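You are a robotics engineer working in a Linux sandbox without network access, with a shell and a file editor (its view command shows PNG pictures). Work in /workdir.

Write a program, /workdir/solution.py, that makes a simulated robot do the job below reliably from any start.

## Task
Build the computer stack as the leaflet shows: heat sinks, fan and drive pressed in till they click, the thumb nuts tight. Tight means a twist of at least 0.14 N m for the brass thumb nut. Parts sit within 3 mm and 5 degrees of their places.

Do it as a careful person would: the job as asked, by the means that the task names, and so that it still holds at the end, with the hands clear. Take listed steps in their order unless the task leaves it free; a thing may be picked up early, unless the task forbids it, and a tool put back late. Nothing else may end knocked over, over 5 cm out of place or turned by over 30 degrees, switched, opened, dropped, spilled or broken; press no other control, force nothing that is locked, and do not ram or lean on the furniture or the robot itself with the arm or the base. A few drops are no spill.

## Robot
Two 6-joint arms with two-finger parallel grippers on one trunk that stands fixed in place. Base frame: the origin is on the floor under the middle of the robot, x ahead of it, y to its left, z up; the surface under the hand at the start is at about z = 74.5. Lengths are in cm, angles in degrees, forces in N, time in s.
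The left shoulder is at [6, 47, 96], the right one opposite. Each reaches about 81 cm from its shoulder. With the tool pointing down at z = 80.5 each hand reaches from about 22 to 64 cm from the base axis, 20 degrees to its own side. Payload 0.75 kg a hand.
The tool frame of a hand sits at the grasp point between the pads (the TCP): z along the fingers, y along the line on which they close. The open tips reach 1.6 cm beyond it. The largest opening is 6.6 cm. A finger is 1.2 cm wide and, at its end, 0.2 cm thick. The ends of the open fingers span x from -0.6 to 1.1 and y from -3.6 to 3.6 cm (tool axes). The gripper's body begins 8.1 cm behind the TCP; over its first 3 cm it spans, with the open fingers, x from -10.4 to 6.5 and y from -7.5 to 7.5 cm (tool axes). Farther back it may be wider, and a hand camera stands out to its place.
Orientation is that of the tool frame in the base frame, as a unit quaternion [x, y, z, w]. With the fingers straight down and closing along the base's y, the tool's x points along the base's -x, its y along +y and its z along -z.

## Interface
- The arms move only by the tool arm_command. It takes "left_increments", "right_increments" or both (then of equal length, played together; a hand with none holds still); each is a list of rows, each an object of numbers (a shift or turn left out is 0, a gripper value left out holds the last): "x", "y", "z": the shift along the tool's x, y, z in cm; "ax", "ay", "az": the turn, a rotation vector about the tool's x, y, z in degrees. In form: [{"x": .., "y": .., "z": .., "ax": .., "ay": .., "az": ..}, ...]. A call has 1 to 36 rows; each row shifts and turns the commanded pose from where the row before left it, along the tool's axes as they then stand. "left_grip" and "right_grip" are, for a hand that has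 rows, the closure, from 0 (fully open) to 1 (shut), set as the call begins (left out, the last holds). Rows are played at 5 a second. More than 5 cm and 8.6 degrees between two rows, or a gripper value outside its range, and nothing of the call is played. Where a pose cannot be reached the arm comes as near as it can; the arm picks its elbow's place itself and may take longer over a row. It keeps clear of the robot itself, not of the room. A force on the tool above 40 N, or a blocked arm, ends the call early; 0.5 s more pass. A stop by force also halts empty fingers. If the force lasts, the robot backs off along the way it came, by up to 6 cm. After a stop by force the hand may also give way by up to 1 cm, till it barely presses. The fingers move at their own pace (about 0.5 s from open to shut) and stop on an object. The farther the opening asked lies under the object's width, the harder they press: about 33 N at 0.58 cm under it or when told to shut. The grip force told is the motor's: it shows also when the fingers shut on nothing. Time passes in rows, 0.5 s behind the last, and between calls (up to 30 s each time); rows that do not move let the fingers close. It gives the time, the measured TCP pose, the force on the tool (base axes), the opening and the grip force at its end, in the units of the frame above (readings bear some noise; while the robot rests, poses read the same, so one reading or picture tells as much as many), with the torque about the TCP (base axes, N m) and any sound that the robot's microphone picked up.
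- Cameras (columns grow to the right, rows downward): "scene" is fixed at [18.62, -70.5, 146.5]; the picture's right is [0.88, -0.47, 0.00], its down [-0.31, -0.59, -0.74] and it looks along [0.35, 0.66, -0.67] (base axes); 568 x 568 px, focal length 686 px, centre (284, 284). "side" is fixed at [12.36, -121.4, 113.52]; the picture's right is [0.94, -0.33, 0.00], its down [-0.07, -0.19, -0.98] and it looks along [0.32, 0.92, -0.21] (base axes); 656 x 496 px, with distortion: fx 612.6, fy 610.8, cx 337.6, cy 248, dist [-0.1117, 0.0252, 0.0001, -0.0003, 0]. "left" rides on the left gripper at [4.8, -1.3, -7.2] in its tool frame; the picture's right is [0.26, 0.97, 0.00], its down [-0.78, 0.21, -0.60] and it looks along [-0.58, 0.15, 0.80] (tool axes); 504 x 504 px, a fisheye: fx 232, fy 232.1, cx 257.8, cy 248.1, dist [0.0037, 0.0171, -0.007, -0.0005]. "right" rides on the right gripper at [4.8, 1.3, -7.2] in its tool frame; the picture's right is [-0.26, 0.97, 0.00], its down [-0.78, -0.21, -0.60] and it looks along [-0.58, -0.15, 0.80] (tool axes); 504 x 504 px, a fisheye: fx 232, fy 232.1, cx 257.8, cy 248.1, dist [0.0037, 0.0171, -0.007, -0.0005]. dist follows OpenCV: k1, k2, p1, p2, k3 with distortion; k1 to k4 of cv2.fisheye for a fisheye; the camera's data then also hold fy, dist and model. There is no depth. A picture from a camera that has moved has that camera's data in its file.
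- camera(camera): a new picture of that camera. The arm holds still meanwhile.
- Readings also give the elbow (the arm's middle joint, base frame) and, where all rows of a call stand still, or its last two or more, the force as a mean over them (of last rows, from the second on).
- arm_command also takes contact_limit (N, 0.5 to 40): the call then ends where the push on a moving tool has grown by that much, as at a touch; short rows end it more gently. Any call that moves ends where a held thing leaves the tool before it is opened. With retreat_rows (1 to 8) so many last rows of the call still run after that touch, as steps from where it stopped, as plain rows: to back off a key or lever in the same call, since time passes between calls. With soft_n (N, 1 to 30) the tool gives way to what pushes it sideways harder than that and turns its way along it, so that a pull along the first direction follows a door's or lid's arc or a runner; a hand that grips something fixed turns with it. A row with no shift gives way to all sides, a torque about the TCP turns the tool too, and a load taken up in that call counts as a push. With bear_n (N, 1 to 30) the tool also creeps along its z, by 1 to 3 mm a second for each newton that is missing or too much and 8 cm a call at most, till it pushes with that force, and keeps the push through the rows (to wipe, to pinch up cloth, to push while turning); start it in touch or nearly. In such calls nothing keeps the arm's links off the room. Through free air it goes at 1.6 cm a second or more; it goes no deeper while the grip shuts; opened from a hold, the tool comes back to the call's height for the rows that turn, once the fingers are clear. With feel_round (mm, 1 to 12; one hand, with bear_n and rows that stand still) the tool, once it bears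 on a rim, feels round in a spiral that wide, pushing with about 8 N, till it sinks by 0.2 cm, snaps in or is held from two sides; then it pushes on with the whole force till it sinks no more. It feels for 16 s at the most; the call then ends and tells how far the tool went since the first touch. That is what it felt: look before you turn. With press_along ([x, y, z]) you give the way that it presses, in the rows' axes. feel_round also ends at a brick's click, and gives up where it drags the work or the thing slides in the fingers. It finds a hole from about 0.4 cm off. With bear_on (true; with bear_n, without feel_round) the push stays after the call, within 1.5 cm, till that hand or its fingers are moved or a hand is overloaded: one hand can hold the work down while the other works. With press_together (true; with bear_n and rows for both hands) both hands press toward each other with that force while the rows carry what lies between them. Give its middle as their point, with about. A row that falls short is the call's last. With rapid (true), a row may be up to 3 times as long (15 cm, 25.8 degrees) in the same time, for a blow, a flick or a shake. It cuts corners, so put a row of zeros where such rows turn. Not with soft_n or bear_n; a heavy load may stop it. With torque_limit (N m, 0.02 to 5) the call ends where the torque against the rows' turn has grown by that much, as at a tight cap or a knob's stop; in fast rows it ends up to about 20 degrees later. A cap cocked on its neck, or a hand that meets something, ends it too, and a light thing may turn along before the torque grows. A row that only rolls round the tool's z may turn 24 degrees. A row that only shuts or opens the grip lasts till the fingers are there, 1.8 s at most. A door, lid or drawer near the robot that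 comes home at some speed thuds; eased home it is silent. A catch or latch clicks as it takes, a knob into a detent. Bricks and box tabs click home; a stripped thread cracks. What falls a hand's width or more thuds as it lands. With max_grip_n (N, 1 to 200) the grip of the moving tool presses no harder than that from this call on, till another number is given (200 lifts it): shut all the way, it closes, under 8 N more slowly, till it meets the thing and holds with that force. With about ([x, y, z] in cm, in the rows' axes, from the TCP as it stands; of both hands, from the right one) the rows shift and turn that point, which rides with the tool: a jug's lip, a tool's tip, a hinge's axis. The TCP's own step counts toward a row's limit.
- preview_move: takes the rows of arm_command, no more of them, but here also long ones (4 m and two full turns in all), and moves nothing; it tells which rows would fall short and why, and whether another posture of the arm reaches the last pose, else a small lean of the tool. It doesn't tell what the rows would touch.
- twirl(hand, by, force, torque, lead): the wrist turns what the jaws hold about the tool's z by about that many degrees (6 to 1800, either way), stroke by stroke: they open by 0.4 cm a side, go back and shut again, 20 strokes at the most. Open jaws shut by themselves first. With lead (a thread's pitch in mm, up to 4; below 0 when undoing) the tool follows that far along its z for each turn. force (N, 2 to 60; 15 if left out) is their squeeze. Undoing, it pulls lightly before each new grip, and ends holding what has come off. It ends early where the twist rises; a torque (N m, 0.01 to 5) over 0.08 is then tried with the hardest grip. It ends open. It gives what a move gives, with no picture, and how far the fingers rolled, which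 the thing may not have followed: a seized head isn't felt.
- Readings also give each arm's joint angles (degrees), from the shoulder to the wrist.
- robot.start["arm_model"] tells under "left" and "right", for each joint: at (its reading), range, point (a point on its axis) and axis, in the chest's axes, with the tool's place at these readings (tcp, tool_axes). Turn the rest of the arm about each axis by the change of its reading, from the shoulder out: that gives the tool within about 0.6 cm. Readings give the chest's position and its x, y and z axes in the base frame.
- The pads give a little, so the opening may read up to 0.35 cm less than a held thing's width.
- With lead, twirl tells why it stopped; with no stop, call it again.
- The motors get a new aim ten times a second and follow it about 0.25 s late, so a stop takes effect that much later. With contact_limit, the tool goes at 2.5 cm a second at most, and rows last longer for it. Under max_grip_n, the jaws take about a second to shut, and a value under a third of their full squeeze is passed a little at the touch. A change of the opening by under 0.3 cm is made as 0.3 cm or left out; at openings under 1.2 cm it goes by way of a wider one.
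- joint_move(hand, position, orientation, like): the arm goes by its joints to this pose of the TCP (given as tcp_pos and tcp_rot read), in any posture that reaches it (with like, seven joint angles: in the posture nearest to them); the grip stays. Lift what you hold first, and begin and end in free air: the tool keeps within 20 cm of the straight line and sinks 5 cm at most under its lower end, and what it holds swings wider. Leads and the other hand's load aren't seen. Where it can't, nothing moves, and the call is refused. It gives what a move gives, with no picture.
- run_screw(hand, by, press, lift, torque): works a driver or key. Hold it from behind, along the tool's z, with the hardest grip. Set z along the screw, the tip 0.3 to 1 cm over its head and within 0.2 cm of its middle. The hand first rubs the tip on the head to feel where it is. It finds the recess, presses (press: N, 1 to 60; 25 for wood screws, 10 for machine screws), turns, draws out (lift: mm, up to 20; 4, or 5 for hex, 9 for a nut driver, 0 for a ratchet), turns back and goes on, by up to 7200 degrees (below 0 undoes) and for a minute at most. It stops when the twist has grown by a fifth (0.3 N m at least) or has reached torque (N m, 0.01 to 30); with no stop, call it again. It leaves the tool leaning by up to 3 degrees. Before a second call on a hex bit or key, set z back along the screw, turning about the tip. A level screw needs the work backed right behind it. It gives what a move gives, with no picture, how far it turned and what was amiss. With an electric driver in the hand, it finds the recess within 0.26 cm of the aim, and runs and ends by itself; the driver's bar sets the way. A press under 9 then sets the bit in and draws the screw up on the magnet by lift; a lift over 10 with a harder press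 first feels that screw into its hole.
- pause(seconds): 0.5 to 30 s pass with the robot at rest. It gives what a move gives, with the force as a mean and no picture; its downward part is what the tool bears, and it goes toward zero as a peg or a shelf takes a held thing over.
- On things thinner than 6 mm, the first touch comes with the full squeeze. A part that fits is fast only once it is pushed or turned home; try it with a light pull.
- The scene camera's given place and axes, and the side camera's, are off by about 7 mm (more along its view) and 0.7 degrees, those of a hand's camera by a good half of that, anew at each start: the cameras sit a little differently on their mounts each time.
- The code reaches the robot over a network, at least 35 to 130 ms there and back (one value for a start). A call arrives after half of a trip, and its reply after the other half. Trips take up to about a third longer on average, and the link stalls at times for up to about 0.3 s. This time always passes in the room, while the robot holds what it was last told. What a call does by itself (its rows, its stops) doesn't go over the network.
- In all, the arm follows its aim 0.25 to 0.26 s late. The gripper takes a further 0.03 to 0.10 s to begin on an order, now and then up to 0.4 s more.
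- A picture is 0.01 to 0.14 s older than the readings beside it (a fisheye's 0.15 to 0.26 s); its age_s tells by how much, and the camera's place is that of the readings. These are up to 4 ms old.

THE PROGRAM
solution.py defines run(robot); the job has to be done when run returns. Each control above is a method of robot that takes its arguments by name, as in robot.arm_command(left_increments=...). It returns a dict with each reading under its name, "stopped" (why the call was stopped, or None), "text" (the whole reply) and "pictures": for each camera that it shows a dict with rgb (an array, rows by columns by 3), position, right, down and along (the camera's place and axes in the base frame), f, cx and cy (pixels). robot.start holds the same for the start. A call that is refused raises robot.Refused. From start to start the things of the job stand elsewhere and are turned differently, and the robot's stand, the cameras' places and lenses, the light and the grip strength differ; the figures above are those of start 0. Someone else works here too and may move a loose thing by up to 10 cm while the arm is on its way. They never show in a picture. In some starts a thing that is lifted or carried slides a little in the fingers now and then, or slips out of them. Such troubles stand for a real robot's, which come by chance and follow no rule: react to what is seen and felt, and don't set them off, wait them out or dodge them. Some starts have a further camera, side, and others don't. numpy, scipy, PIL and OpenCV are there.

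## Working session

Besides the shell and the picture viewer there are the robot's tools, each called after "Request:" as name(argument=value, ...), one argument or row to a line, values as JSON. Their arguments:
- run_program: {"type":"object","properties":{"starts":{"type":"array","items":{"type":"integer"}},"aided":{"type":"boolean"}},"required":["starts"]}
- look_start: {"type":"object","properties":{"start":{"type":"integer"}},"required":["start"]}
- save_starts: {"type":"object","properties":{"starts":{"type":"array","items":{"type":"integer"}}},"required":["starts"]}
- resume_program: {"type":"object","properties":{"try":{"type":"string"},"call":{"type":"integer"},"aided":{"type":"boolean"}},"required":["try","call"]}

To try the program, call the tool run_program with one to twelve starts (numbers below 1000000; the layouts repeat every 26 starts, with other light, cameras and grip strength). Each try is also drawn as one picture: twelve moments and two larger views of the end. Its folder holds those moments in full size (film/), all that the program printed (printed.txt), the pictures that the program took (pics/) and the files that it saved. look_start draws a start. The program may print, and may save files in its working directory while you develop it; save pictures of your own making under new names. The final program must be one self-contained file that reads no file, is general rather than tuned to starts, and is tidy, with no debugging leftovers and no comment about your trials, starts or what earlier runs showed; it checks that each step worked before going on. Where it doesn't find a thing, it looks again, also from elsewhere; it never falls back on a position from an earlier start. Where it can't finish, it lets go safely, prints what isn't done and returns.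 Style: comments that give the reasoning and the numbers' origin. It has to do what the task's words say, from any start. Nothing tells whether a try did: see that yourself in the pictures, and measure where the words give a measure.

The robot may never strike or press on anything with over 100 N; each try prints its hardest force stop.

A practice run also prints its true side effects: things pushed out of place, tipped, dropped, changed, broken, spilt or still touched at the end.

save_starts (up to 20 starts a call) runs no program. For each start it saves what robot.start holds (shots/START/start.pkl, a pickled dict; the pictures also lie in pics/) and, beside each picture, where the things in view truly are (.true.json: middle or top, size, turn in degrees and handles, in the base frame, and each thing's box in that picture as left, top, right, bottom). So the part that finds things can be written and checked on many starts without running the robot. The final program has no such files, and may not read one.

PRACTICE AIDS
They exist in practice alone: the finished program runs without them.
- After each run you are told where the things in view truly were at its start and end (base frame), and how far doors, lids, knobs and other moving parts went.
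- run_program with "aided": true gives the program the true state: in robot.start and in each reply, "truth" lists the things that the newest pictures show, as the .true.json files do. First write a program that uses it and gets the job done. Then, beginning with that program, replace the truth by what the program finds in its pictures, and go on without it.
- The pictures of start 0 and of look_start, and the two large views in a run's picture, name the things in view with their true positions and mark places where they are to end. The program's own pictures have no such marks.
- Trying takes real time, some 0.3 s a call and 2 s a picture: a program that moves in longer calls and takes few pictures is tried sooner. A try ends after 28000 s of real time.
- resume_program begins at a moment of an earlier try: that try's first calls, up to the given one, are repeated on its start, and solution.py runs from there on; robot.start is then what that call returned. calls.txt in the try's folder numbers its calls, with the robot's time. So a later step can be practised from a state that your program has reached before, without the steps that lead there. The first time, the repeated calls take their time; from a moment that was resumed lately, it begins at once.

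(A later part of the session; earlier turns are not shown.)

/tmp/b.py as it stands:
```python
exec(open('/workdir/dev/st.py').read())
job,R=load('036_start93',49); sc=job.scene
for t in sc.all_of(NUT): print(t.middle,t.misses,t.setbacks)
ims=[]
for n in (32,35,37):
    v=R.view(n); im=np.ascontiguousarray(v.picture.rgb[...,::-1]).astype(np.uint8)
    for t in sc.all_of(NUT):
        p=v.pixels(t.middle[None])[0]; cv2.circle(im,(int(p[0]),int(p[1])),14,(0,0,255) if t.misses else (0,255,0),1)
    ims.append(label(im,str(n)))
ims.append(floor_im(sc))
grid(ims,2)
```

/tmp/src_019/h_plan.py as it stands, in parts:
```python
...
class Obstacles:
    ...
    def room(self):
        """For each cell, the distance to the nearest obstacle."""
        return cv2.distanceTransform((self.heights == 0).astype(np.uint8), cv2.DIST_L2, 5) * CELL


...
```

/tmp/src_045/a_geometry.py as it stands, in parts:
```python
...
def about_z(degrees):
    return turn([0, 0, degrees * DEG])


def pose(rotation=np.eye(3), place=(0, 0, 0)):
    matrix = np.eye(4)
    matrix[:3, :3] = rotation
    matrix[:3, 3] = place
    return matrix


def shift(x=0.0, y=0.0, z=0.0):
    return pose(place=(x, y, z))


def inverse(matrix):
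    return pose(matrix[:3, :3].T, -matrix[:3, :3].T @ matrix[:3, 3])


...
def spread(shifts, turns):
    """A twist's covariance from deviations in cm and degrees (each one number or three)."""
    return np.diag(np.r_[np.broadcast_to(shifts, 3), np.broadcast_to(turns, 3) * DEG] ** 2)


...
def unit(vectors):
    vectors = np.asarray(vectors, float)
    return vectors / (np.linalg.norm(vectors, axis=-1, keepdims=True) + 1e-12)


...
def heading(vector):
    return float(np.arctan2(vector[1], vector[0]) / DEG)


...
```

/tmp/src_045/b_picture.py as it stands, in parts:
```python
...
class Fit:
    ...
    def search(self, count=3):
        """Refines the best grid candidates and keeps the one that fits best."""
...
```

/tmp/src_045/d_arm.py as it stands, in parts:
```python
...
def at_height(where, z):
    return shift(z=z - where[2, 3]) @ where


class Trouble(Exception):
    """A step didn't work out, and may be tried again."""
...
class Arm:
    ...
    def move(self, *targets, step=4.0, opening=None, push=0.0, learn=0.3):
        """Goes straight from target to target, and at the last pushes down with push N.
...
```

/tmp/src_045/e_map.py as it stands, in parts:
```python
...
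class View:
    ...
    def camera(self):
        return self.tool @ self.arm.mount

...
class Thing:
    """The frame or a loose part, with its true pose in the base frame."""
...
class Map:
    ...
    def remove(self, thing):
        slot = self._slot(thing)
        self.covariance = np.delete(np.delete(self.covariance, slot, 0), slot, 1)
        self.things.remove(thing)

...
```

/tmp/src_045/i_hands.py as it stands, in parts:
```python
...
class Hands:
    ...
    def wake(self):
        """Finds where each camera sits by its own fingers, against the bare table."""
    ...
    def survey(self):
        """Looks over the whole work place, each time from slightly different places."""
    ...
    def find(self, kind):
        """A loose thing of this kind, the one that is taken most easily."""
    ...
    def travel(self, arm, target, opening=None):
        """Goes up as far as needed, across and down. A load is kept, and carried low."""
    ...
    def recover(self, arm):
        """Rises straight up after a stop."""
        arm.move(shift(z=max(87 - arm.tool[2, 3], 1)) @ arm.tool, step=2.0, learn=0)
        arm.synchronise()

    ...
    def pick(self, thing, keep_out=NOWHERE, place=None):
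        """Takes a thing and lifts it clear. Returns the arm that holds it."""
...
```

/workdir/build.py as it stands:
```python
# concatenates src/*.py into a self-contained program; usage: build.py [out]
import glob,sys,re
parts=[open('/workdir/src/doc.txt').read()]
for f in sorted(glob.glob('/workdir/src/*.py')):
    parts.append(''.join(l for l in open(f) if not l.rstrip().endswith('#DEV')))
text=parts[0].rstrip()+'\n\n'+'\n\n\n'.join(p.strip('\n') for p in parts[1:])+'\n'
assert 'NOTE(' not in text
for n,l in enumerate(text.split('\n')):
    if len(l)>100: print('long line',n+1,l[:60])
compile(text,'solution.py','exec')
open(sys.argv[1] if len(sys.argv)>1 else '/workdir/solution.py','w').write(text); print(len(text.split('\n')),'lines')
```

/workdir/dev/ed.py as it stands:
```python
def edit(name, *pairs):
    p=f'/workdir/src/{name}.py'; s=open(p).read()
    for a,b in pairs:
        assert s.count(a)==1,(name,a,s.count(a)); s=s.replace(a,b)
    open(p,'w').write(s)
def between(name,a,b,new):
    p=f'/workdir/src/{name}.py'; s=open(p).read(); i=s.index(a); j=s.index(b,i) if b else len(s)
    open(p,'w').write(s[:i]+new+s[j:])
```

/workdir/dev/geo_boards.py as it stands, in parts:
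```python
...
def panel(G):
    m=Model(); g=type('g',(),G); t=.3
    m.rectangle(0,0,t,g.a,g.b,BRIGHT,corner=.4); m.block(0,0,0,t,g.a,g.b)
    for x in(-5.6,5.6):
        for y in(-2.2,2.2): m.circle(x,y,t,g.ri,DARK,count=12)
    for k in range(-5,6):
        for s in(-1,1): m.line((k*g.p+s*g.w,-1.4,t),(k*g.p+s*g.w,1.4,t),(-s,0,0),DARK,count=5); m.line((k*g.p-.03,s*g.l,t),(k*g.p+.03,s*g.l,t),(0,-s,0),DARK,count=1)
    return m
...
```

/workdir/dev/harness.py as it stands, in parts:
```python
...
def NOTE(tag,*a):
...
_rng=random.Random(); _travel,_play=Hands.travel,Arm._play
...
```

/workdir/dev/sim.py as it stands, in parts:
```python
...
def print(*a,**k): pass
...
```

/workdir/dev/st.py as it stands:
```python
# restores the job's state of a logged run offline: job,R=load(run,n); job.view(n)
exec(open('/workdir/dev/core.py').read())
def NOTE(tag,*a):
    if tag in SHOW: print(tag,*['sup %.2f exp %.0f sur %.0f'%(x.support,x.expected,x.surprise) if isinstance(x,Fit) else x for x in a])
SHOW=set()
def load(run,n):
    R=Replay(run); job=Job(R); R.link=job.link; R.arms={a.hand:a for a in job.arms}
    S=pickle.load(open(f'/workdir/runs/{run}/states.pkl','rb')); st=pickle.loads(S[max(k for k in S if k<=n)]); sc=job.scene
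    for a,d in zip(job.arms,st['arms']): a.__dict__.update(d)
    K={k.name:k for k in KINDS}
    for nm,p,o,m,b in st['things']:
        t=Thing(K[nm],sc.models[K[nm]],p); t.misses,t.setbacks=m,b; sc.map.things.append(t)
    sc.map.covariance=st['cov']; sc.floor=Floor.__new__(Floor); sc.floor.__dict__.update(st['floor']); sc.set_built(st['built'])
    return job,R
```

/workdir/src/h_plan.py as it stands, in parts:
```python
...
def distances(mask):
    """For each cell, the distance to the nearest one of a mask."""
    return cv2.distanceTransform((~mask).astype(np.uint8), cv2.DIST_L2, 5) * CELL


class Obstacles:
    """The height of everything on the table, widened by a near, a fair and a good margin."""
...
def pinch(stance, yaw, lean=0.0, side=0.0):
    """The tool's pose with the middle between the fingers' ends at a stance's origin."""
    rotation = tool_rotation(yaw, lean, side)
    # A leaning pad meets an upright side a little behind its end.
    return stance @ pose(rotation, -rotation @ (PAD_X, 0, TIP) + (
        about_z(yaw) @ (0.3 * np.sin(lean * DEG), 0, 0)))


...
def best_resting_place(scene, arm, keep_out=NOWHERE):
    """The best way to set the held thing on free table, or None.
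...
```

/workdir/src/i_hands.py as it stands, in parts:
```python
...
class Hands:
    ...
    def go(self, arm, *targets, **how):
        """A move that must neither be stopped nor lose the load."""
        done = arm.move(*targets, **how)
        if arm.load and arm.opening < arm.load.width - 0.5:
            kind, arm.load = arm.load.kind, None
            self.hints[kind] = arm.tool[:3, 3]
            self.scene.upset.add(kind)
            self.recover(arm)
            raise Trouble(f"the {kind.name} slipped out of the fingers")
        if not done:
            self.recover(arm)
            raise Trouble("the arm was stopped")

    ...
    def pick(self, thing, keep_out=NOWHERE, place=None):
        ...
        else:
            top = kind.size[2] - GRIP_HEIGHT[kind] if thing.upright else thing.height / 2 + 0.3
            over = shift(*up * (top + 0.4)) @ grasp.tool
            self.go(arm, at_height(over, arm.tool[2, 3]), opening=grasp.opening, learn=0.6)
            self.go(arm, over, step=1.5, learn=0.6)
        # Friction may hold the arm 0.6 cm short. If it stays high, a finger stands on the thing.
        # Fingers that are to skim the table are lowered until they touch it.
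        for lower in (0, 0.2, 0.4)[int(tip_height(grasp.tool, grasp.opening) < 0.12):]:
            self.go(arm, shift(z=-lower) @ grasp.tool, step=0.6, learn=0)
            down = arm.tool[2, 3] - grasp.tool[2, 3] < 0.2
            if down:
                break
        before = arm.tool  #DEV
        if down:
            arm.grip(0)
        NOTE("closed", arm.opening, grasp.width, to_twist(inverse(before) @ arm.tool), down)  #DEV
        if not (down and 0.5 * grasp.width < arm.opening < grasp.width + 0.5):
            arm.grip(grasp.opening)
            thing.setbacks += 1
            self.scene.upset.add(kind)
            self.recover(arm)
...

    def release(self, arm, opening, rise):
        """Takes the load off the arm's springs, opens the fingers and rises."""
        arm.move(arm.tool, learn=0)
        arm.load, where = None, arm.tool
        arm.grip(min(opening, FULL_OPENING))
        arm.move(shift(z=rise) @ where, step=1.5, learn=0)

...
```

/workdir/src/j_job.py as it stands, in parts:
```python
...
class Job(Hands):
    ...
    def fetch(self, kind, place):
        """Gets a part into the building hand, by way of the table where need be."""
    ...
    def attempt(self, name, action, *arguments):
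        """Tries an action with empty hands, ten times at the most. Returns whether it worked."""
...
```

View /workdir/v/a.png

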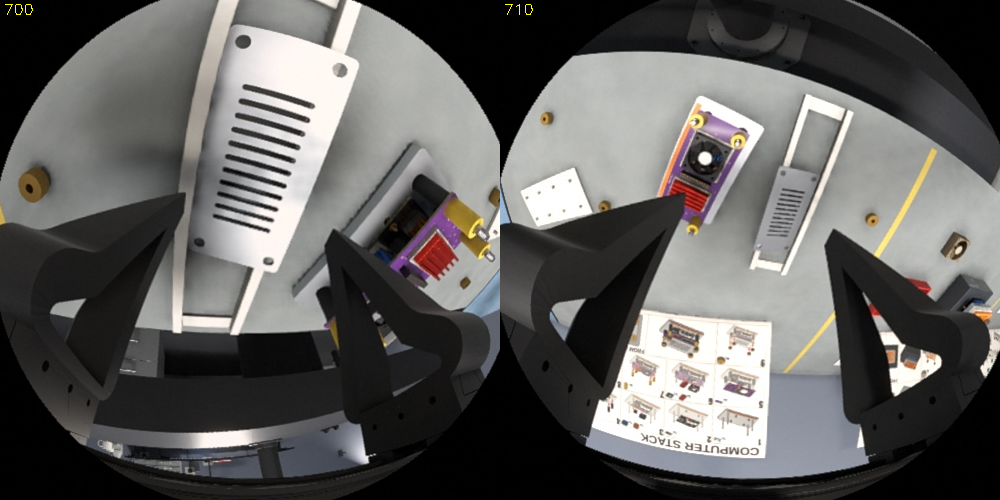

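```bash
cd /workdir && cat > /tmp/e2.py <<'EOF'
exec(open('/workdir/dev/ed.py').read())
edit('i_hands',
('''            self.recover(arm)
            raise Trouble(f"the fingers missed the {kind.name}")
''','''            self.recover(arm)
            if kind is PANEL and thing.setbacks % 2 == 0:
                self.drag(thing)
            raise Trouble(f"the fingers missed the {kind.name}")
'''),
('''    def release(self, arm, opening, rise):
''','''    def drag(self, panel):
        """Slides the panel toward its higher edge, under the ends of the shut fingers.

        Fallen along the rack, it leans on one rail and leaves a finger no room at the other.
        The arm gives by about 1 cm, so a way of 2.5 cm opens a gap of 1.5.
        """
        arm, across = self.builder, panel.pose[:3, 1]
        way = 2.5 * np.copysign(1, across[2]) * unit(across * (1, 1, 0))
        tool = pinch(shift(*panel.middle), heading(panel.middle - arm.shoulder))
        self.travel(arm, shift(z=3) @ tool, 0.0)
        self.go(arm, shift(z=0.7) @ tool, step=1.0, learn=0.6)
        self.go(arm, tool, step=0.3, push=4, learn=0)
        self.go(arm, shift(*way) @ tool, step=0.4, push=6, learn=0)
        NOTE("dragged", arm.tool[:3, 3] - tool[:3, 3], way)  #DEV
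        self.recover(arm)
        self.scene.map.remove(panel)
        self.hints[PANEL] = panel.middle + way

    def release(self, arm, opening, rise):
'''))
EOF
python /tmp/e2.py
cat > solution.py <<'EOF'
def experiment(rec):
    job=Job(rec); job.wake(); job.survey(); sc=job.scene; arm=job.builder
    job.pick(job.find(ADDON)); o=arm.load.origin
    spot=best_resting_place(sc,arm); job.travel(arm,shift(z=2)@spot.tool); t=Thing(ADDON,ADDON.model,spot.tool@arm.load.pose); job.release(arm,6.6,5); sc.map.add(t,spread(.5,5))
    job.pick(job.find(PANEL)); p=arm.load.origin
    mid=(o.middle+p.middle)/2; mid=mid+(o.middle-mid)*_rng.uniform(0,1)+p.pose[:3,0]*_rng.choice([-1,1])*_rng.uniform(.6,2.0)
    opts=[pose(about_z(s*90+_rng.uniform(-7,7))@p.pose[:3,:3],(mid[0],mid[1],TABLE+4))@inverse(arm.load.pose) for s in(-1,1)]
    job.travel(arm,min(opts,key=arm.strain)); job.release(arm,6.6,5); sc.upset.add(PANEL); job.hints[PANEL]=mid
    def tr():
        T=rec.camera(camera='scene').get('truth',[]); return [(t['centre'],t['tilt']) for t in T if 'panel' in t['name']]
    print('dropped',tr())
    def take():
        job.fetch(PANEL,STEPS[14][1])
    print('ok' if job.attempt('panel',take) else 'FAILED',tr())
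exec(open('/workdir/dev/harness.py').read())
EOF
```

```text
(no output)
```

Request:
run_program(
  starts=[181,182,183,184,185,186],
  aided=true,
)

```text
start 181: the program ran to its end; ended at 89 s after 43 calls; force stops 0; side effects: st addon is still touched; picture: runs/048_start181/film.png
truly, at the start (base frame, cm): stack frame middle [54.4, 6.5, 78.2], turned -68.0 degrees; main board middle [36.1, 23.7, 76.3], turned -59.0 degrees; add-on board middle [47.3, 27.5, 76.2], turned -92.0 degrees; vented top panel middle [56.5, 27.1, 75.8], turned -92.0 degrees; long spacer middle [39.6, 6.1, 76.0], turned -170.0 degrees; short spacer middle [63.3, -10.4, 75.6], turned -105.0 degrees; long spacer middle [61.8, -15.9, 76.0], turned -144.0 degrees; short spacer middle [34.0, -25.7, 75.6], turned -100.0 degrees; long spacer middle [40.0, 9.7, 76.0], turned -165.0 degrees; short spacer middle [39.6, 14.3, 75.6], turned -79.0 degrees; long spacer middle [51.4, -28.7, 76.0], turned 106.0 degrees; short spacer middle [40.0, -5.1, 75.6], turned -129.0 degrees; large heat sink middle [37.8, -21.0, 75.3], turned 59.0 degrees; small heat sink middle [49.8, -6.2, 75.2], turned 147.0 degrees; small fan middle [36.8, 40.3, 75.1], turned -62.0 degrees; finned drive middle [31.9, -0.7, 75.1], turned 179.0 degrees
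truly, at the end (base frame, cm): stack frame middle [54.4, 6.5, 78.2], turned -68.0 degrees; main board middle [36.1, 23.7, 76.3], turned -59.0 degrees; add-on board middle [47.5, 27.5, 78.6], turned -93.0 degrees; vented top panel middle [56.5, 27.1, 75.8], turned -92.0 degrees; long spacer middle [39.6, 6.1, 76.0], turned -170.0 degrees; short spacer middle [63.3, -10.4, 75.6], turned -105.0 degrees; long spacer middle [61.8, -15.9, 76.0], turned -144.0 degrees; short spacer middle [34.0, -25.7, 75.6], turned -100.0 degrees; long spacer middle [40.0, 9.7, 76.0], turned -165.0 degrees; short spacer middle [39.6, 14.3, 75.6], turned -79.0 degrees; long spacer middle [51.4, -28.7, 76.0], turned 106.0 degrees; short spacer middle [40.0, -5.1, 75.6], turned -129.0 degrees; large heat sink middle [37.8, -21.0, 75.3], turned 59.0 degrees; small heat sink middle [49.8, -6.2, 75.2], turned 147.0 degrees; small fan middle [36.8, 40.3, 75.1], turned -62.0 degrees; finned drive middle [31.9, -0.7, 75.1], turned 179.0 degrees
Traceback (most recent call last):
  File "<string>", line 111, in run
  File "solution.py", line 4, in experiment
    spot=best_resting_place(sc,arm); job.travel(arm,shift(z=2)@spot.tool); t=Thing(ADDON,ADDON.model,spot.tool@arm.load.pose); job.release(arm,6.6,5); sc.map.add(t,spread(.5,5))
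                                                               ^^^^^^^^^
AttributeError: 'NoneType' object has no attribute 'tool'
calls 44 sim 89 real 101 cpu 23 mem 260

start 182: the program ran to its end; ended at 95 s after 41 calls; force stops 0; side effects: st addon is still touched; picture: runs/048_start182/film.png
truly, at the start (base frame, cm): stack frame middle [50.8, -1.0, 78.2], turned -80.0 degrees; main board middle [32.6, 3.1, 75.4], turned 6.0 degrees; add-on board middle [51.2, 26.5, 76.2], turned -98.0 degrees; vented top panel middle [60.4, 25.3, 75.8], turned -98.0 degrees; long spacer middle [61.3, 11.9, 76.0], turned -70.0 degrees; short spacer middle [40.1, -28.4, 75.6], turned 113.0 degrees; long spacer middle [60.8, 1.7, 76.0], turned -64.0 degrees; short spacer middle [39.0, 11.3, 75.6], turned 70.0 degrees; long spacer middle [62.5, -7.7, 76.0], turned -110.0 degrees; short spacer middle [58.2, -27.9, 75.6], turned -86.0 degrees; long spacer middle [62.2, -28.0, 76.0], turned 24.0 degrees; short spacer middle [58.5, -23.2, 75.6], turned 0.0 degrees; large heat sink middle [29.5, -10.9, 75.3], turned -12.0 degrees; small heat sink middle [39.6, -34.0, 75.2], turned 66.0 degrees; small fan middle [44.6, 14.5, 75.1], turned 41.0 degrees; finned drive middle [40.0, -3.8, 75.1], turned 65.0 degrees
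truly, at the end (base frame, cm): stack frame middle [50.8, -1.0, 78.2], turned -80.0 degrees; main board middle [32.6, 3.1, 75.4], turned 6.0 degrees; add-on board middle [51.2, 26.6, 78.6], turned -98.0 degrees; vented top panel middle [60.4, 25.3, 75.8], turned -98.0 degrees; long spacer middle [61.3, 11.9, 76.0], turned -70.0 degrees; short spacer middle [40.1, -28.4, 75.6], turned 113.0 degrees; long spacer middle [60.8, 1.7, 76.0], turned -64.0 degrees; short spacer middle [39.0, 11.3, 75.6], turned 70.0 degrees; long spacer middle [62.5, -7.7, 76.0], turned -110.0 degrees; short spacer middle [58.2, -27.9, 75.6], turned -86.0 degrees; long spacer middle [62.2, -28.0, 76.0], turned 24.0 degrees; short spacer middle [58.5, -23.2, 75.6], turned 0.0 degrees; large heat sink middle [29.5, -10.9, 75.3], turned -12.0 degrees; small heat sink middle [39.6, -34.0, 75.2], turned 66.0 degrees; small fan middle [44.6, 14.5, 75.1], turned 41.0 degrees; finned drive middle [40.0, -3.8, 75.1], turned 65.0 degrees
Traceback (most recent call last):
  File "<string>", line 111, in run
  File "solution.py", line 4, in experiment
    spot=best_resting_place(sc,arm); job.travel(arm,shift(z=2)@spot.tool); t=Thing(ADDON,ADDON.model,spot.tool@arm.load.pose); job.release(arm,6.6,5); sc.map.add(t,spread(.5,5))
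                                                               ^^^^^^^^^
AttributeError: 'NoneType' object has no attribute 'tool'
calls 42 sim 95 real 127 cpu 35 mem 260

start 183: the program ran to its end; ended at 91 s after 42 calls; force stops 0; side effects: st addon is still touched; picture: runs/048_start183/film.png
truly, at the start (base frame, cm): stack frame middle [55.5, 2.7, 78.2], turned -175.0 degrees; main board middle [34.5, 43.7, 75.4], turned -116.0 degrees; add-on board middle [44.0, 34.5, 76.2], turned -95.0 degrees; vented top panel middle [53.2, 33.7, 75.8], turned -95.0 degrees; long spacer middle [40.8, -2.8, 76.0], turned 63.0 degrees; short spacer middle [64.0, 15.5, 75.6], turned -106.0 degrees; long spacer middle [54.3, 11.1, 76.0], turned -15.0 degrees; short spacer middle [53.4, 19.4, 75.6], turned 18.0 degrees; long spacer middle [44.9, -24.5, 76.0], turned 119.0 degrees; short spacer middle [41.5, -10.3, 75.6], turned 100.0 degrees; long spacer middle [66.0, -6.0, 76.0], turned 126.0 degrees; short spacer middle [31.1, 7.3, 75.6], turned -48.0 degrees; large heat sink middle [39.5, 20.3, 75.3], turned -93.0 degrees; small heat sink middle [58.4, -13.6, 75.2], turned -94.0 degrees; small fan middle [43.2, 8.2, 75.1], turned -119.0 degrees; finned drive middle [33.0, 18.8, 75.1], turned 22.0 degrees
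truly, at the end (base frame, cm): stack frame middle [55.5, 2.7, 78.2], turned -175.0 degrees; main board middle [34.5, 43.7, 75.4], turned -116.0 degrees; add-on board middle [44.1, 34.6, 79.0], turned -95.0 degrees; vented top panel middle [53.2, 33.7, 75.8], turned -95.0 degrees; long spacer middle [40.8, -2.8, 76.0], turned 63.0 degrees; short spacer middle [64.0, 15.5, 75.6], turned -106.0 degrees; long spacer middle [54.3, 11.1, 76.0], turned -15.0 degrees; short spacer middle [53.4, 19.4, 75.6], turned 18.0 degrees; long spacer middle [44.9, -24.5, 76.0], turned 119.0 degrees; short spacer middle [41.5, -10.3, 75.6], turned 100.0 degrees; long spacer middle [66.0, -6.0, 76.0], turned 126.0 degrees; short spacer middle [31.1, 7.3, 75.6], turned -48.0 degrees; large heat sink middle [39.5, 20.3, 75.3], turned -93.0 degrees; small heat sink middle [58.4, -13.6, 75.2], turned -94.0 degrees; small fan middle [43.2, 8.2, 75.1], turned -119.0 degrees; finned drive middle [33.0, 18.8, 75.1], turned 22.0 degrees
Traceback (most recent call last):
  File "<string>", line 111, in run
  File "solution.py", line 4, in experiment
    spot=best_resting_place(sc,arm); job.travel(arm,shift(z=2)@spot.tool); t=Thing(ADDON,ADDON.model,spot.tool@arm.load.pose); job.release(arm,6.6,5); sc.map.add(t,spread(.5,5))
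                                                               ^^^^^^^^^
AttributeError: 'NoneType' object has no attribute 'tool'
calls 43 sim 90 real 109 cpu 26 mem 260

start 184: the program ran to its end; ended at 88 s after 41 calls; force stops 0; side effects: st addon is still touched; picture: runs/048_start184/film.png
truly, at the start (base frame, cm): stack frame middle [51.7, 20.3, 78.2], turned -93.0 degrees; main board middle [37.6, 51.3, 75.4], turned -93.0 degrees; add-on board middle [51.7, 39.2, 76.2], turned -86.0 degrees; vented top panel middle [60.9, 39.7, 75.8], turned -86.0 degrees; long spacer middle [37.8, 25.7, 76.0], turned 84.0 degrees; short spacer middle [54.0, -14.7, 75.6], turned 126.0 degrees; long spacer middle [33.5, -9.0, 76.0], turned 88.0 degrees; short spacer middle [64.7, 18.6, 75.6], turned 104.0 degrees; long spacer middle [40.9, 14.5, 76.0], turned -14.0 degrees; short spacer middle [40.5, 10.6, 75.6], turned -132.0 degrees; long spacer middle [52.4, 2.0, 76.6], turned 66.0 degrees; short spacer middle [55.4, 0.0, 76.2], turned 89.0 degrees; large heat sink middle [42.4, 29.1, 75.3], turned -112.0 degrees; small heat sink middle [31.7, 10.7, 75.2], turned 72.0 degrees; small fan middle [30.4, 32.0, 75.1], turned -68.0 degrees; finned drive middle [61.6, 11.7, 75.1], turned 26.0 degrees
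truly, at the end (base frame, cm): stack frame middle [51.7, 20.3, 78.2], turned -93.0 degrees; main board middle [37.6, 51.3, 75.4], turned -93.0 degrees; add-on board middle [51.7, 39.3, 78.9], turned -86.0 degrees; vented top panel middle [60.9, 39.7, 75.8], turned -86.0 degrees; long spacer middle [37.8, 25.7, 76.0], turned 84.0 degrees; short spacer middle [54.0, -14.7, 75.6], turned 126.0 degrees; long spacer middle [33.5, -9.0, 76.0], turned 88.0 degrees; short spacer middle [64.7, 18.6, 75.6], turned 104.0 degrees; long spacer middle [40.9, 14.5, 76.0], turned -14.0 degrees; short spacer middle [40.5, 10.6, 75.6], turned -132.0 degrees; long spacer middle [52.4, 2.0, 76.6], turned 66.0 degrees; short spacer middle [55.4, 0.0, 76.2], turned 89.0 degrees; large heat sink middle [42.4, 29.1, 75.3], turned -112.0 degrees; small heat sink middle [31.7, 10.7, 75.2], turned 72.0 degrees; small fan middle [30.4, 32.0, 75.1], turned -68.0 degrees; finned drive middle [61.6, 11.7, 75.1], turned 26.0 degrees
Traceback (most recent call last):
  File "<string>", line 111, in run
  File "solution.py", line 4, in experiment
    spot=best_resting_place(sc,arm); job.travel(arm,shift(z=2)@spot.tool); t=Thing(ADDON,ADDON.model,spot.tool@arm.load.pose); job.release(arm,6.6,5); sc.map.add(t,spread(.5,5))
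                                                               ^^^^^^^^^
AttributeError: 'NoneType' object has no attribute 'tool'
calls 42 sim 88 real 123 cpu 29 mem 257

start 185: the program ran to its end; ended at 132 s after 52 calls; force stops 0; side effects: st addon is still touched; picture: runs/048_start185/film.png
truly, at the start (base frame, cm): stack frame middle [55.6, 15.5, 78.2], turned 91.0 degrees; main board middle [36.5, 28.7, 75.4], turned -29.0 degrees; add-on board middle [42.8, 52.0, 76.2], turned -90.0 degrees; vented top panel middle [52.0, 51.9, 75.8], turned -90.0 degrees; long spacer middle [55.8, 41.7, 76.0], turned 59.0 degrees; short spacer middle [43.8, -0.7, 76.2], turned 59.0 degrees; long spacer middle [56.9, 3.2, 76.0], turned 1.0 degrees; short spacer middle [38.4, 17.8, 75.6], turned -97.0 degrees; long spacer middle [34.3, 19.3, 76.0], turned -7.0 degrees; short spacer middle [36.7, -8.7, 75.6], turned -24.0 degrees; long spacer middle [44.0, 34.0, 76.0], turned 178.0 degrees; short spacer middle [55.8, -0.2, 75.6], turned -102.0 degrees; large heat sink middle [48.7, 35.6, 75.3], turned 9.0 degrees; small heat sink middle [33.2, 5.6, 75.2], turned -91.0 degrees; small fan middle [27.3, 36.4, 75.1], turned -99.0 degrees; finned drive middle [35.0, -1.4, 75.1], turned -94.0 degrees
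truly, at the end (base frame, cm): stack frame middle [55.6, 15.5, 78.2], turned 91.0 degrees; main board middle [36.5, 28.7, 75.4], turned -29.0 degrees; add-on board middle [42.7, 52.0, 78.9], turned -90.0 degrees; vented top panel middle [52.0, 51.9, 75.8], turned -90.0 degrees; long spacer middle [55.8, 41.7, 76.0], turned 59.0 degrees; short spacer middle [43.8, -0.7, 76.2], turned 59.0 degrees; long spacer middle [56.9, 3.2, 76.0], turned 1.0 degrees; short spacer middle [38.4, 17.8, 75.6], turned -97.0 degrees; long spacer middle [34.3, 19.3, 76.0], turned -7.0 degrees; short spacer middle [36.7, -8.7, 75.6], turned -24.0 degrees; long spacer middle [44.0, 34.0, 76.0], turned 178.0 degrees; short spacer middle [55.8, -0.2, 75.6], turned -102.0 degrees; large heat sink middle [48.7, 35.6, 75.3], turned 9.0 degrees; small heat sink middle [33.2, 5.6, 75.2], turned -91.0 degrees; small fan middle [27.3, 36.4, 75.1], turned -99.0 degrees; finned drive middle [35.0, -1.4, 75.1], turned -94.0 degrees
Traceback (most recent call last):
  File "<string>", line 111, in run
  File "solution.py", line 4, in experiment
    spot=best_resting_place(sc,arm); job.travel(arm,shift(z=2)@spot.tool); t=Thing(ADDON,ADDON.model,spot.tool@arm.load.pose); job.release(arm,6.6,5); sc.map.add(t,spread(.5,5))
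                                                               ^^^^^^^^^
AttributeError: 'NoneType' object has no attribute 'tool'
calls 53 sim 132 real 148 cpu 40 mem 304

start 186: the program ran to its end; ended at 147 s after 55 calls; force stops 0; side effects: st addon is still touched; picture: runs/048_start186/film.png
truly, at the start (base frame, cm): stack frame middle [51.1, 10.4, 78.2], turned 99.0 degrees; main board middle [39.9, 19.0, 76.5], turned 66.0 degrees; add-on board middle [46.3, 35.0, 76.2], turned -69.0 degrees; vented top panel middle [54.9, 38.3, 75.8], turned -69.0 degrees; long spacer middle [61.4, -17.8, 76.0], turned 40.0 degrees; short spacer middle [43.3, 5.9, 75.6], turned 62.0 degrees; long spacer middle [38.2, 6.0, 76.0], turned -27.0 degrees; short spacer middle [40.5, -21.6, 75.6], turned -61.0 degrees; long spacer middle [59.8, 12.6, 76.0], turned 85.0 degrees; short spacer middle [61.7, -23.0, 75.6], turned 85.0 degrees; long spacer middle [41.2, -16.9, 76.0], turned 42.0 degrees; short spacer middle [48.7, -24.3, 75.6], turned -96.0 degrees; large heat sink middle [29.0, -5.9, 75.3], turned 3.0 degrees; small heat sink middle [42.1, -13.3, 75.2], turned -106.0 degrees; small fan middle [37.6, 21.0, 75.1], turned -86.0 degrees; finned drive middle [37.5, 10.8, 75.1], turned -68.0 degrees
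truly, at the end (base frame, cm): stack frame middle [51.1, 10.4, 78.2], turned 99.0 degrees; main board middle [39.9, 19.0, 76.5], turned 66.0 degrees; add-on board middle [46.3, 35.1, 78.8], turned -69.0 degrees; vented top panel middle [54.9, 38.3, 75.8], turned -69.0 degrees; long spacer middle [61.4, -17.8, 76.0], turned 40.0 degrees; short spacer middle [43.3, 5.9, 75.6], turned 62.0 degrees; long spacer middle [38.2, 6.0, 76.0], turned -27.0 degrees; short spacer middle [40.5, -21.6, 75.6], turned -61.0 degrees; long spacer middle [59.8, 12.6, 76.0], turned 85.0 degrees; short spacer middle [61.7, -23.0, 75.6], turned 85.0 degrees; long spacer middle [41.2, -16.9, 76.0], turned 42.0 degrees; short spacer middle [48.7, -24.3, 75.6], turned -96.0 degrees; large heat sink middle [29.0, -5.9, 75.3], turned 3.0 degrees; small heat sink middle [42.1, -13.3, 75.2], turned -106.0 degrees; small fan middle [37.6, 21.0, 75.1], turned -86.0 degrees; finned drive middle [37.5, 10.8, 75.1], turned -68.0 degrees
Traceback (most recent call last):
  File "<string>", line 111, in run
  File "solution.py", line 4, in experiment
    spot=best_resting_place(sc,arm); job.travel(arm,shift(z=2)@spot.tool); t=Thing(ADDON,ADDON.model,spot.tool@arm.load.pose); job.release(arm,6.6,5); sc.map.add(t,spread(.5,5))
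                                                               ^^^^^^^^^
AttributeError: 'NoneType' object has no attribute 'tool'
calls 56 sim 147 real 185 cpu 61 mem 317
```

```bash
cd /workdir && cat > solution.py <<'EOF'
def experiment(rec):
    job=Job(rec); job.wake(); job.survey(); sc=job.scene; arm=job.builder
    job.pick(job.find(ADDON)); o=arm.load.origin
    ob=Obstacles(sc); room=distances((ob.heights>0)|ob.taboo); r=np.linalg.norm(GRID-arm.shoulder[:2],axis=-1); room[(r<25)|(r>58)]=0
    xy=GRID.reshape(-1,2)[room.argmax()]; at=pose((arm.tool@arm.load.pose)[:3,:3],(xy[0],xy[1],TABLE+4))
    job.travel(arm,at@inverse(arm.load.pose)); job.release(arm,6.6,5); sc.map.add(Thing(ADDON,ADDON.model,at_height(at,TABLE)),spread(.8,8))
    job.pick(job.find(PANEL)); p=arm.load.origin
    mid=(o.middle+p.middle)/2; mid=mid+(o.middle-mid)*_rng.uniform(0,1)+p.pose[:3,0]*_rng.choice([-1,1])*_rng.uniform(.9,1.8)
    opts=[pose(about_z(s*90+_rng.uniform(-4,4))@p.pose[:3,:3],(mid[0],mid[1],TABLE+3.5))@inverse(arm.load.pose) for s in(-1,1)]
    job.travel(arm,min(opts,key=arm.strain)); job.release(arm,6.6,5); sc.upset.add(PANEL); job.hints[PANEL]=mid
    def tr():
        T=rec.camera(camera='scene').get('truth',[]); return [(t['centre'],t['tilt']) for t in T if 'panel' in t['name']]
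    print('dropped',tr())
    def take():
        arm=job.pick(job.find(PANEL)); print('sits',arm.load.sits_well)
    print('ok' if job.attempt('panel',take) else 'FAILED',tr())
exec(open('/workdir/dev/harness.py').read())
EOF
```

```text
(no output)
```

Request:
run_program(
  starts=[183,184,185,186],
  aided=true,
)

```text
start 183: the program ran to its end; ended at 78 s after 35 calls; force stops 0; side effects: none; picture: runs/049_start183/film.png
truly, at the start (base frame, cm): stack frame middle [55.5, 2.7, 78.2], turned -175.0 degrees; main board middle [34.5, 43.7, 75.4], turned -116.0 degrees; add-on board middle [44.0, 34.5, 76.2], turned -95.0 degrees; vented top panel middle [53.2, 33.7, 75.8], turned -95.0 degrees; long spacer middle [40.8, -2.8, 76.0], turned 63.0 degrees; short spacer middle [64.0, 15.5, 75.6], turned -106.0 degrees; long spacer middle [54.3, 11.1, 76.0], turned -15.0 degrees; short spacer middle [53.4, 19.4, 75.6], turned 18.0 degrees; long spacer middle [44.9, -24.5, 76.0], turned 119.0 degrees; short spacer middle [41.5, -10.3, 75.6], turned 100.0 degrees; long spacer middle [66.0, -6.0, 76.0], turned 126.0 degrees; short spacer middle [31.1, 7.3, 75.6], turned -48.0 degrees; large heat sink middle [39.5, 20.3, 75.3], turned -93.0 degrees; small heat sink middle [58.4, -13.6, 75.2], turned -94.0 degrees; small fan middle [43.2, 8.2, 75.1], turned -119.0 degrees; finned drive middle [33.0, 18.8, 75.1], turned 22.0 degrees
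truly, at the end (base frame, cm): stack frame middle [55.5, 2.7, 78.2], turned -175.0 degrees; main board middle [34.5, 43.7, 75.4], turned -116.0 degrees; add-on board middle [44.0, 34.5, 76.2], turned -95.0 degrees; vented top panel middle [53.2, 33.7, 75.8], turned -95.0 degrees; long spacer middle [40.8, -2.8, 76.0], turned 63.0 degrees; short spacer middle [64.0, 15.5, 75.6], turned -106.0 degrees; long spacer middle [54.3, 11.1, 76.0], turned -15.0 degrees; short spacer middle [53.4, 19.4, 75.6], turned 18.0 degrees; long spacer middle [44.9, -24.5, 76.0], turned 119.0 degrees; short spacer middle [41.5, -10.3, 75.6], turned 100.0 degrees; long spacer middle [66.0, -6.0, 76.0], turned 126.0 degrees; short spacer middle [31.1, 7.3, 75.6], turned -48.0 degrees; large heat sink middle [39.5, 20.3, 75.3], turned -93.0 degrees; small heat sink middle [58.4, -13.6, 75.2], turned -94.0 degrees; small fan middle [43.2, 8.2, 75.1], turned -119.0 degrees; finned drive middle [33.0, 18.8, 75.1], turned 22.0 degrees
Traceback (most recent call last):
  File "<string>", line 111, in run
  File "solution.py", line 3, in experiment
    job.pick(job.find(ADDON)); o=arm.load.origin
    ~~~~~~~~^^^^^^^^^^^^^^^^^
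  File "/workdir/src/i_hands.py", line 209, in pick
    grasp, kind = self.approach(thing, keep_out, place), thing.kind
                  ~~~~~~~~~~~~~^^^^^^^^^^^^^^^^^^^^^^^^
  File "/workdir/src/i_hands.py", line 200, in approach
    raise Trouble(f"the {thing.kind.name} isn't where it was")
<run_path>.Trouble: the add-on board isn't where it was
calls 36 sim 78 real 82 cpu 23 mem 260

start 184: the program ran to its end; ended at 179 s after 102 calls; force stops 0; side effects: st top is still touched; picture: runs/049_start184/film.png
truly, at the start (base frame, cm): stack frame middle [51.7, 20.3, 78.2], turned -93.0 degrees; main board middle [37.6, 51.3, 75.4], turned -93.0 degrees; add-on board middle [51.7, 39.2, 76.2], turned -86.0 degrees; vented top panel middle [60.9, 39.7, 75.8], turned -86.0 degrees; long spacer middle [37.8, 25.7, 76.0], turned 84.0 degrees; short spacer middle [54.0, -14.7, 75.6], turned 126.0 degrees; long spacer middle [33.5, -9.0, 76.0], turned 88.0 degrees; short spacer middle [64.7, 18.6, 75.6], turned 104.0 degrees; long spacer middle [40.9, 14.5, 76.0], turned -14.0 degrees; short spacer middle [40.5, 10.6, 75.6], turned -132.0 degrees; long spacer middle [52.4, 2.0, 76.6], turned 66.0 degrees; short spacer middle [55.4, 0.0, 76.2], turned 89.0 degrees; large heat sink middle [42.4, 29.1, 75.3], turned -112.0 degrees; small heat sink middle [31.7, 10.7, 75.2], turned 72.0 degrees; small fan middle [30.4, 32.0, 75.1], turned -68.0 degrees; finned drive middle [61.6, 11.7, 75.1], turned 26.0 degrees
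truly, at the end (base frame, cm): stack frame middle [51.7, 20.3, 78.2], turned -93.0 degrees; main board middle [37.6, 51.3, 75.4], turned -93.0 degrees; add-on board middle [32.4, 19.4, 75.0], turned -86.0 degrees; vented top panel middle [53.2, 37.6, 78.3], turned 7.0 degrees; long spacer middle [37.8, 25.7, 76.0], turned 84.0 degrees; short spacer middle [54.0, -14.7, 75.6], turned 126.0 degrees; long spacer middle [33.5, -9.0, 76.0], turned 88.0 degrees; short spacer middle [64.7, 18.6, 75.6], turned 104.0 degrees; long spacer middle [40.9, 14.5, 76.0], turned -14.0 degrees; short spacer middle [40.5, 10.6, 75.6], turned -132.0 degrees; long spacer middle [52.4, 2.0, 76.6], turned 66.0 degrees; short spacer middle [55.4, 0.0, 76.2], turned 89.0 degrees; large heat sink middle [42.4, 29.1, 75.3], turned -112.0 degrees; small heat sink middle [31.7, 10.7, 75.2], turned 72.0 degrees; small fan middle [30.4, 32.0, 75.1], turned -68.0 degrees; finned drive middle [61.6, 11.7, 75.1], turned 26.0 degrees
dropped [([52.7, 38.3, 75.8], 0)]
panel: the fingers missed the top panel
panel: the fingers missed the top panel
sits True
ok [([53.2, 37.6, 78.3], 19)]
calls 103 sim 179 real 143 cpu 28 mem 260

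start 185: the program ran to its end; ended at 270 s after 133 calls; force stops 3, the hardest at 42 N; side effects: st top is still touched; picture: runs/049_start185/film.png
truly, at the start (base frame, cm): stack frame middle [55.6, 15.5, 78.2], turned 91.0 degrees; main board middle [36.5, 28.7, 75.4], turned -29.0 degrees; add-on board middle [42.8, 52.0, 76.2], turned -90.0 degrees; vented top panel middle [52.0, 51.9, 75.8], turned -90.0 degrees; long spacer middle [55.8, 41.7, 76.0], turned 59.0 degrees; short spacer middle [43.8, -0.7, 76.2], turned 59.0 degrees; long spacer middle [56.9, 3.2, 76.0], turned 1.0 degrees; short spacer middle [38.4, 17.8, 75.6], turned -97.0 degrees; long spacer middle [34.3, 19.3, 76.0], turned -7.0 degrees; short spacer middle [36.7, -8.7, 75.6], turned -24.0 degrees; long spacer middle [44.0, 34.0, 76.0], turned 178.0 degrees; short spacer middle [55.8, -0.2, 75.6], turned -102.0 degrees; large heat sink middle [48.7, 35.6, 75.3], turned 9.0 degrees; small heat sink middle [33.2, 5.6, 75.2], turned -91.0 degrees; small fan middle [27.3, 36.4, 75.1], turned -99.0 degrees; finned drive middle [35.0, -1.4, 75.1], turned -94.0 degrees
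truly, at the end (base frame, cm): stack frame middle [55.6, 15.5, 78.2], turned 91.0 degrees; main board middle [36.5, 28.7, 75.4], turned -29.0 degrees; add-on board middle [63.3, 51.1, 75.0], turned -90.0 degrees; vented top panel middle [45.4, 53.8, 78.2], turned 177.0 degrees; long spacer middle [55.8, 41.7, 76.0], turned 59.0 degrees; short spacer middle [43.8, -0.7, 76.2], turned 59.0 degrees; long spacer middle [56.9, 3.2, 76.0], turned 1.0 degrees; short spacer middle [38.4, 17.8, 75.6], turned -97.0 degrees; long spacer middle [34.3, 19.3, 76.0], turned -7.0 degrees; short spacer middle [36.7, -8.7, 75.6], turned -24.0 degrees; long spacer middle [44.0, 34.0, 76.0], turned 178.0 degrees; short spacer middle [55.8, -0.2, 75.6], turned -102.0 degrees; large heat sink middle [48.7, 35.6, 75.3], turned 9.0 degrees; small heat sink middle [33.2, 5.6, 75.2], turned -91.0 degrees; small fan middle [27.3, 36.4, 75.1], turned -99.0 degrees; finned drive middle [35.0, -1.4, 75.1], turned -94.0 degrees
dropped [([44.5, 52.9, 75.5], 16)]
panel: the arm was stopped
panel: the arm was stopped
panel: the fingers missed the top panel
panel: the arm was stopped
panel: the fingers missed the top panel
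sits True
ok [([45.4, 53.8, 78.2], 19)]
calls 134 sim 269 real 196 cpu 46 mem 303

start 186: the program ran to its end; ended at 248 s after 115 calls; force stops 0; side effects: st top is still touched; picture: runs/049_start186/film.png
truly, at the start (base frame, cm): stack frame middle [51.1, 10.4, 78.2], turned 99.0 degrees; main board middle [39.9, 19.0, 76.5], turned 66.0 degrees; add-on board middle [46.3, 35.0, 76.2], turned -69.0 degrees; vented top panel middle [54.9, 38.3, 75.8], turned -69.0 degrees; long spacer middle [61.4, -17.8, 76.0], turned 40.0 degrees; short spacer middle [43.3, 5.9, 75.6], turned 62.0 degrees; long spacer middle [38.2, 6.0, 76.0], turned -27.0 degrees; short spacer middle [40.5, -21.6, 75.6], turned -61.0 degrees; long spacer middle [59.8, 12.6, 76.0], turned 85.0 degrees; short spacer middle [61.7, -23.0, 75.6], turned 85.0 degrees; long spacer middle [41.2, -16.9, 76.0], turned 42.0 degrees; short spacer middle [48.7, -24.3, 75.6], turned -96.0 degrees; large heat sink middle [29.0, -5.9, 75.3], turned 3.0 degrees; small heat sink middle [42.1, -13.3, 75.2], turned -106.0 degrees; small fan middle [37.6, 21.0, 75.1], turned -86.0 degrees; finned drive middle [37.5, 10.8, 75.1], turned -68.0 degrees
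truly, at the end (base frame, cm): stack frame middle [51.1, 10.4, 78.2], turned 99.0 degrees; main board middle [39.9, 19.0, 76.5], turned 66.0 degrees; add-on board middle [58.9, 24.1, 75.0], turned -69.0 degrees; vented top panel middle [48.5, 38.5, 78.5], turned -157.0 degrees; long spacer middle [61.4, -17.8, 76.0], turned 40.0 degrees; short spacer middle [43.3, 5.9, 75.6], turned 62.0 degrees; long spacer middle [38.2, 6.0, 76.0], turned -27.0 degrees; short spacer middle [40.5, -21.6, 75.6], turned -61.0 degrees; long spacer middle [59.8, 12.6, 76.0], turned 85.0 degrees; short spacer middle [61.7, -23.0, 75.6], turned 85.0 degrees; long spacer middle [41.2, -16.9, 76.0], turned 42.0 degrees; short spacer middle [48.7, -24.3, 75.6], turned -96.0 degrees; large heat sink middle [29.0, -5.9, 75.3], turned 3.0 degrees; small heat sink middle [42.1, -13.3, 75.2], turned -106.0 degrees; small fan middle [37.6, 21.0, 75.1], turned -86.0 degrees; finned drive middle [37.5, 10.8, 75.1], turned -68.0 degrees
dropped [([48.8, 37.1, 75.8], 0)]
panel: the fingers missed the top panel
panel: the fingers missed the top panel
sits True
ok [([48.5, 38.5, 78.5], 0)]
calls 116 sim 248 real 198 cpu 61 mem 317
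```

```bash
cd /workdir && for s in 184 185 186; do echo == $s; grep -n "grasp left top\|closed\|dragged\|trouble\|load top\|call arm" runs/049_start$s/notes.txt | cut -c1-170 | tail -18; done; echo; tail -12 runs/049_start183/notes.txt | cut -c1-170
```

```text
== 184
150:40 t82 closed 5.80 5.90 [-0.    0.02  0.02][-0. -0. -0.] True
158:48 t97 grasp left top panel [61.29 39.79 75.94] 0.00 0.89
165:54 t104 closed 5.80 5.90 [ 0.02 -0.06  0.03][ 0.2  0.  -0. ] True
167:56 t106 load top panel sup 0.71 exp 275 sur 0 [ 0.02  0.02 -0.  ][ 0.4  0.  -0.1] [0.35 0.01 1.24]
182:65 t120 grasp left top panel [53.12 38.38 75.91] 0.00 0.13
189:70 t127 closed 6.59 5.90 [0. 0. 0.][0. 0. 0.] False
191:73 t131 trouble the fingers missed the top panel
196:75 t138 grasp left top panel [53.14 38.34 75.89] 4.50 0.21
205:82 t147 closed 6.59 5.90 [0. 0. 0.][0. 0. 0.] False
211:89 t164 dragged [ 0.36 -0.86  0.05] [ 0.32 -2.48  0.  ]
213:91 t167 trouble the fingers missed the top panel
226:95 t172 grasp left top panel [53.61 37.71 75.65] 16.20 11.67
231:99 t177 closed 5.75 5.90 [-0.02  0.07  0.06][-0.   0.   0.1] True
233:101 t179 load top panel sup 0.77 exp 274 sur 6 [-0.05  0.15 -0.05][ 7.1 -0.2 -0.2] [ 0.44 -0.01  1.29]
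== 185
228:76 t166 call arm_command stopped in row 5 (left hand): the force on the tool passed its limit at 40 N (the readings are from after the stop); the commanded pose is no
231:78 t169 trouble the arm was stopped
234:80 t178 grasp left top panel [44.63 53.22 75.48] 26.91 15.55
238:83 t182 call arm_command stopped in row 5 (left hand): the force on the tool passed its limit at 40 N (the readings are from after the stop); the commanded pose is no
241:85 t185 trouble the arm was stopped
244:88 t194 grasp left top panel [44.64 53.22 75.49] 32.62 10.60
250:92 t200 closed 6.58 5.90 [0. 0. 0.][0. 0. 0.] False
252:95 t204 trouble the fingers missed the top panel
255:97 t213 grasp left top panel [44.66 53.21 75.48] 39.87 13.34
260:101 t218 call arm_command stopped in row 5 (left hand): the force on the tool passed its limit at 42 N (the readings are from after the stop); the commanded pose is n
263:103 t221 trouble the arm was stopped
267:106 t230 grasp left top panel [44.69 53.22 75.48] 47.48 10.47
273:110 t236 closed 6.56 5.90 [0. 0. 0.][0. 0. 0.] False
279:117 t248 dragged [0.33 0.67 0.21] [0.09 2.5  0.  ]
281:119 t251 trouble the fingers missed the top panel
292:123 t258 grasp left top panel [45.39 53.96 75.62] 18.91 12.79
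300:130 t268 closed 5.76 5.90 [-0.26 -0.16  0.03][-0.1 -0.7 -0. ] True
302:132 t269 load top panel sup 0.75 exp 275 sur 12 [-0.3  -0.12 -0.01][-6.6 -0.1 -0.1] [0.26 0.02 1.23]
== 186
219:55 t145 closed 5.77 5.90 [ 0.01 -0.01  0.03][-0. -0. -0.] True
228:63 t156 grasp left top panel [54.42 38.59 75.91] 0.01 0.51
233:67 t161 closed 5.77 5.90 [-0.06  0.07  0.03][-0.2 -0.1  0. ] True
235:69 t163 load top panel sup 0.75 exp 275 sur 1 [-0.    0.02  0.06][ 0.2 -0.3 -0.1] [0.44 0.01 1.24]
252:78 t187 grasp left top panel [48.41 37.41 75.85] 0.00 0.19
260:84 t194 closed 6.47 5.90 [0. 0. 0.][0. 0. 0.] False
262:87 t198 trouble the fingers missed the top panel
266:89 t206 grasp left top panel [48.46 37.38 75.83] 4.50 0.18
274:95 t214 closed 6.51 5.90 [0. 0. 0.][0. 0. 0.] False
280:102 t230 dragged [-0.99  1.79  0.18] [-1.03  2.28  0.  ]
282:104 t233 trouble the fingers missed the top panel
293:108 t240 grasp left top panel [47.96 38.75 75.88] 0.01 0.40
298:112 t246 closed 5.77 5.90 [ 0.04 -0.04  0.08][ 0.3  0.3 -0. ] True
300:114 t248 load top panel sup 0.73 exp 273 sur 1 [-0.03 -0.    0.06][-0.7 -0.1 -0. ] [0.28 0.01 1.14]

32 t50 track small heat sink sup 0.59 exp 52 sur 7 True
33 t73 move right [-0.08  0.06  0.09] 0.00 [5.6, 3.6, 1.1] 6.60
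34 t78 move left [-0.09  0.08 -0.09] 0.00 [-5.6, 2.1, 3.0] 6.60
35 t78 track add-on board sup 0.79 exp 445 sur 28 False
35 t78 track top panel sup 0.65 exp 182 sur 12 True
35 t78 track main board sup 0.63 exp 82 sur 5 True
35 t78 track large heat sink sup 0.78 exp 84 sur 5 True
35 t78 new add-on board sup 0.82 exp 445 sur 0 0.99 -79.19 [43.35 34.43 75.59]
35 t78 ring add-on board 0.39
35 t78 new long spacer sup 0.14 exp 51 sur 0 0.65 -87.11 [46.79 30.56 75.21]
35 t78 new long spacer sup 0.35 exp 70 sur 4 0.49 30.21 [33.06 36.11 74.94]
35 t78 new long spacer sup 0.13 exp 70 sur 1 0.63 -33.58 [49.88 39.14 75.14]
```

```bash
cd /workdir && cat > /tmp/e3.py <<'EOF'
exec(open('/workdir/dev/ed.py').read())
edit('i_hands',
('''            self.go(arm, shift(z=-lower) @ grasp.tool, step=0.6, learn=0)
            down = arm.tool[2, 3] - grasp.tool[2, 3] < 0.2
            if down:
                break
''','''            done = arm.move(shift(z=-lower) @ grasp.tool, step=0.6, learn=0)
            high = arm.tool[2, 3] - grasp.tool[2, 3]
            down = done and high < 0.2
            if down or not done or high > 0.8:
                break
'''),
('''        The arm gives by about 1 cm, so a way of 2.5 cm opens a gap of 1.5.
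''','''        The arm gives by 1 to 2 cm, so a way of 3 cm opens a gap of 1 cm or more.
'''),
('way = 2.5 * np.copysign','way = 3.0 * np.copysign'))
EOF
python /tmp/e3.py; grep -h " closed " -B3 runs/04[345]_start*/notes.txt | grep " move " | awk '{print}' | python3 -c "
import sys,re
z=[]
for l in sys.stdin:
    m=re.search(r'\[\s*(\S+)\s+(\S+)\s+([^\s\]]+)\s*\]',l); z.append(float(m.group(3)))
import numpy as np; z=np.array(z); print(len(z),np.histogram(z,[-2,0,.2,.4,.6,.7,.8,1,3]))"
echo "exec(open('/workdir/dev/harness.py').read())" > solution.py; python build.py /tmp/b.py && awk 'length>100' /tmp/b.py | head; cp -r src /tmp/src_050
```

```text
3408 (array([1952, 1134,  233,   51,    9,    8,    7,   14]), array([-2. ,  0. ,  0.2,  0.4,  0.6,  0.7,  0.8,  1. ,  3. ]))
3023 lines
```

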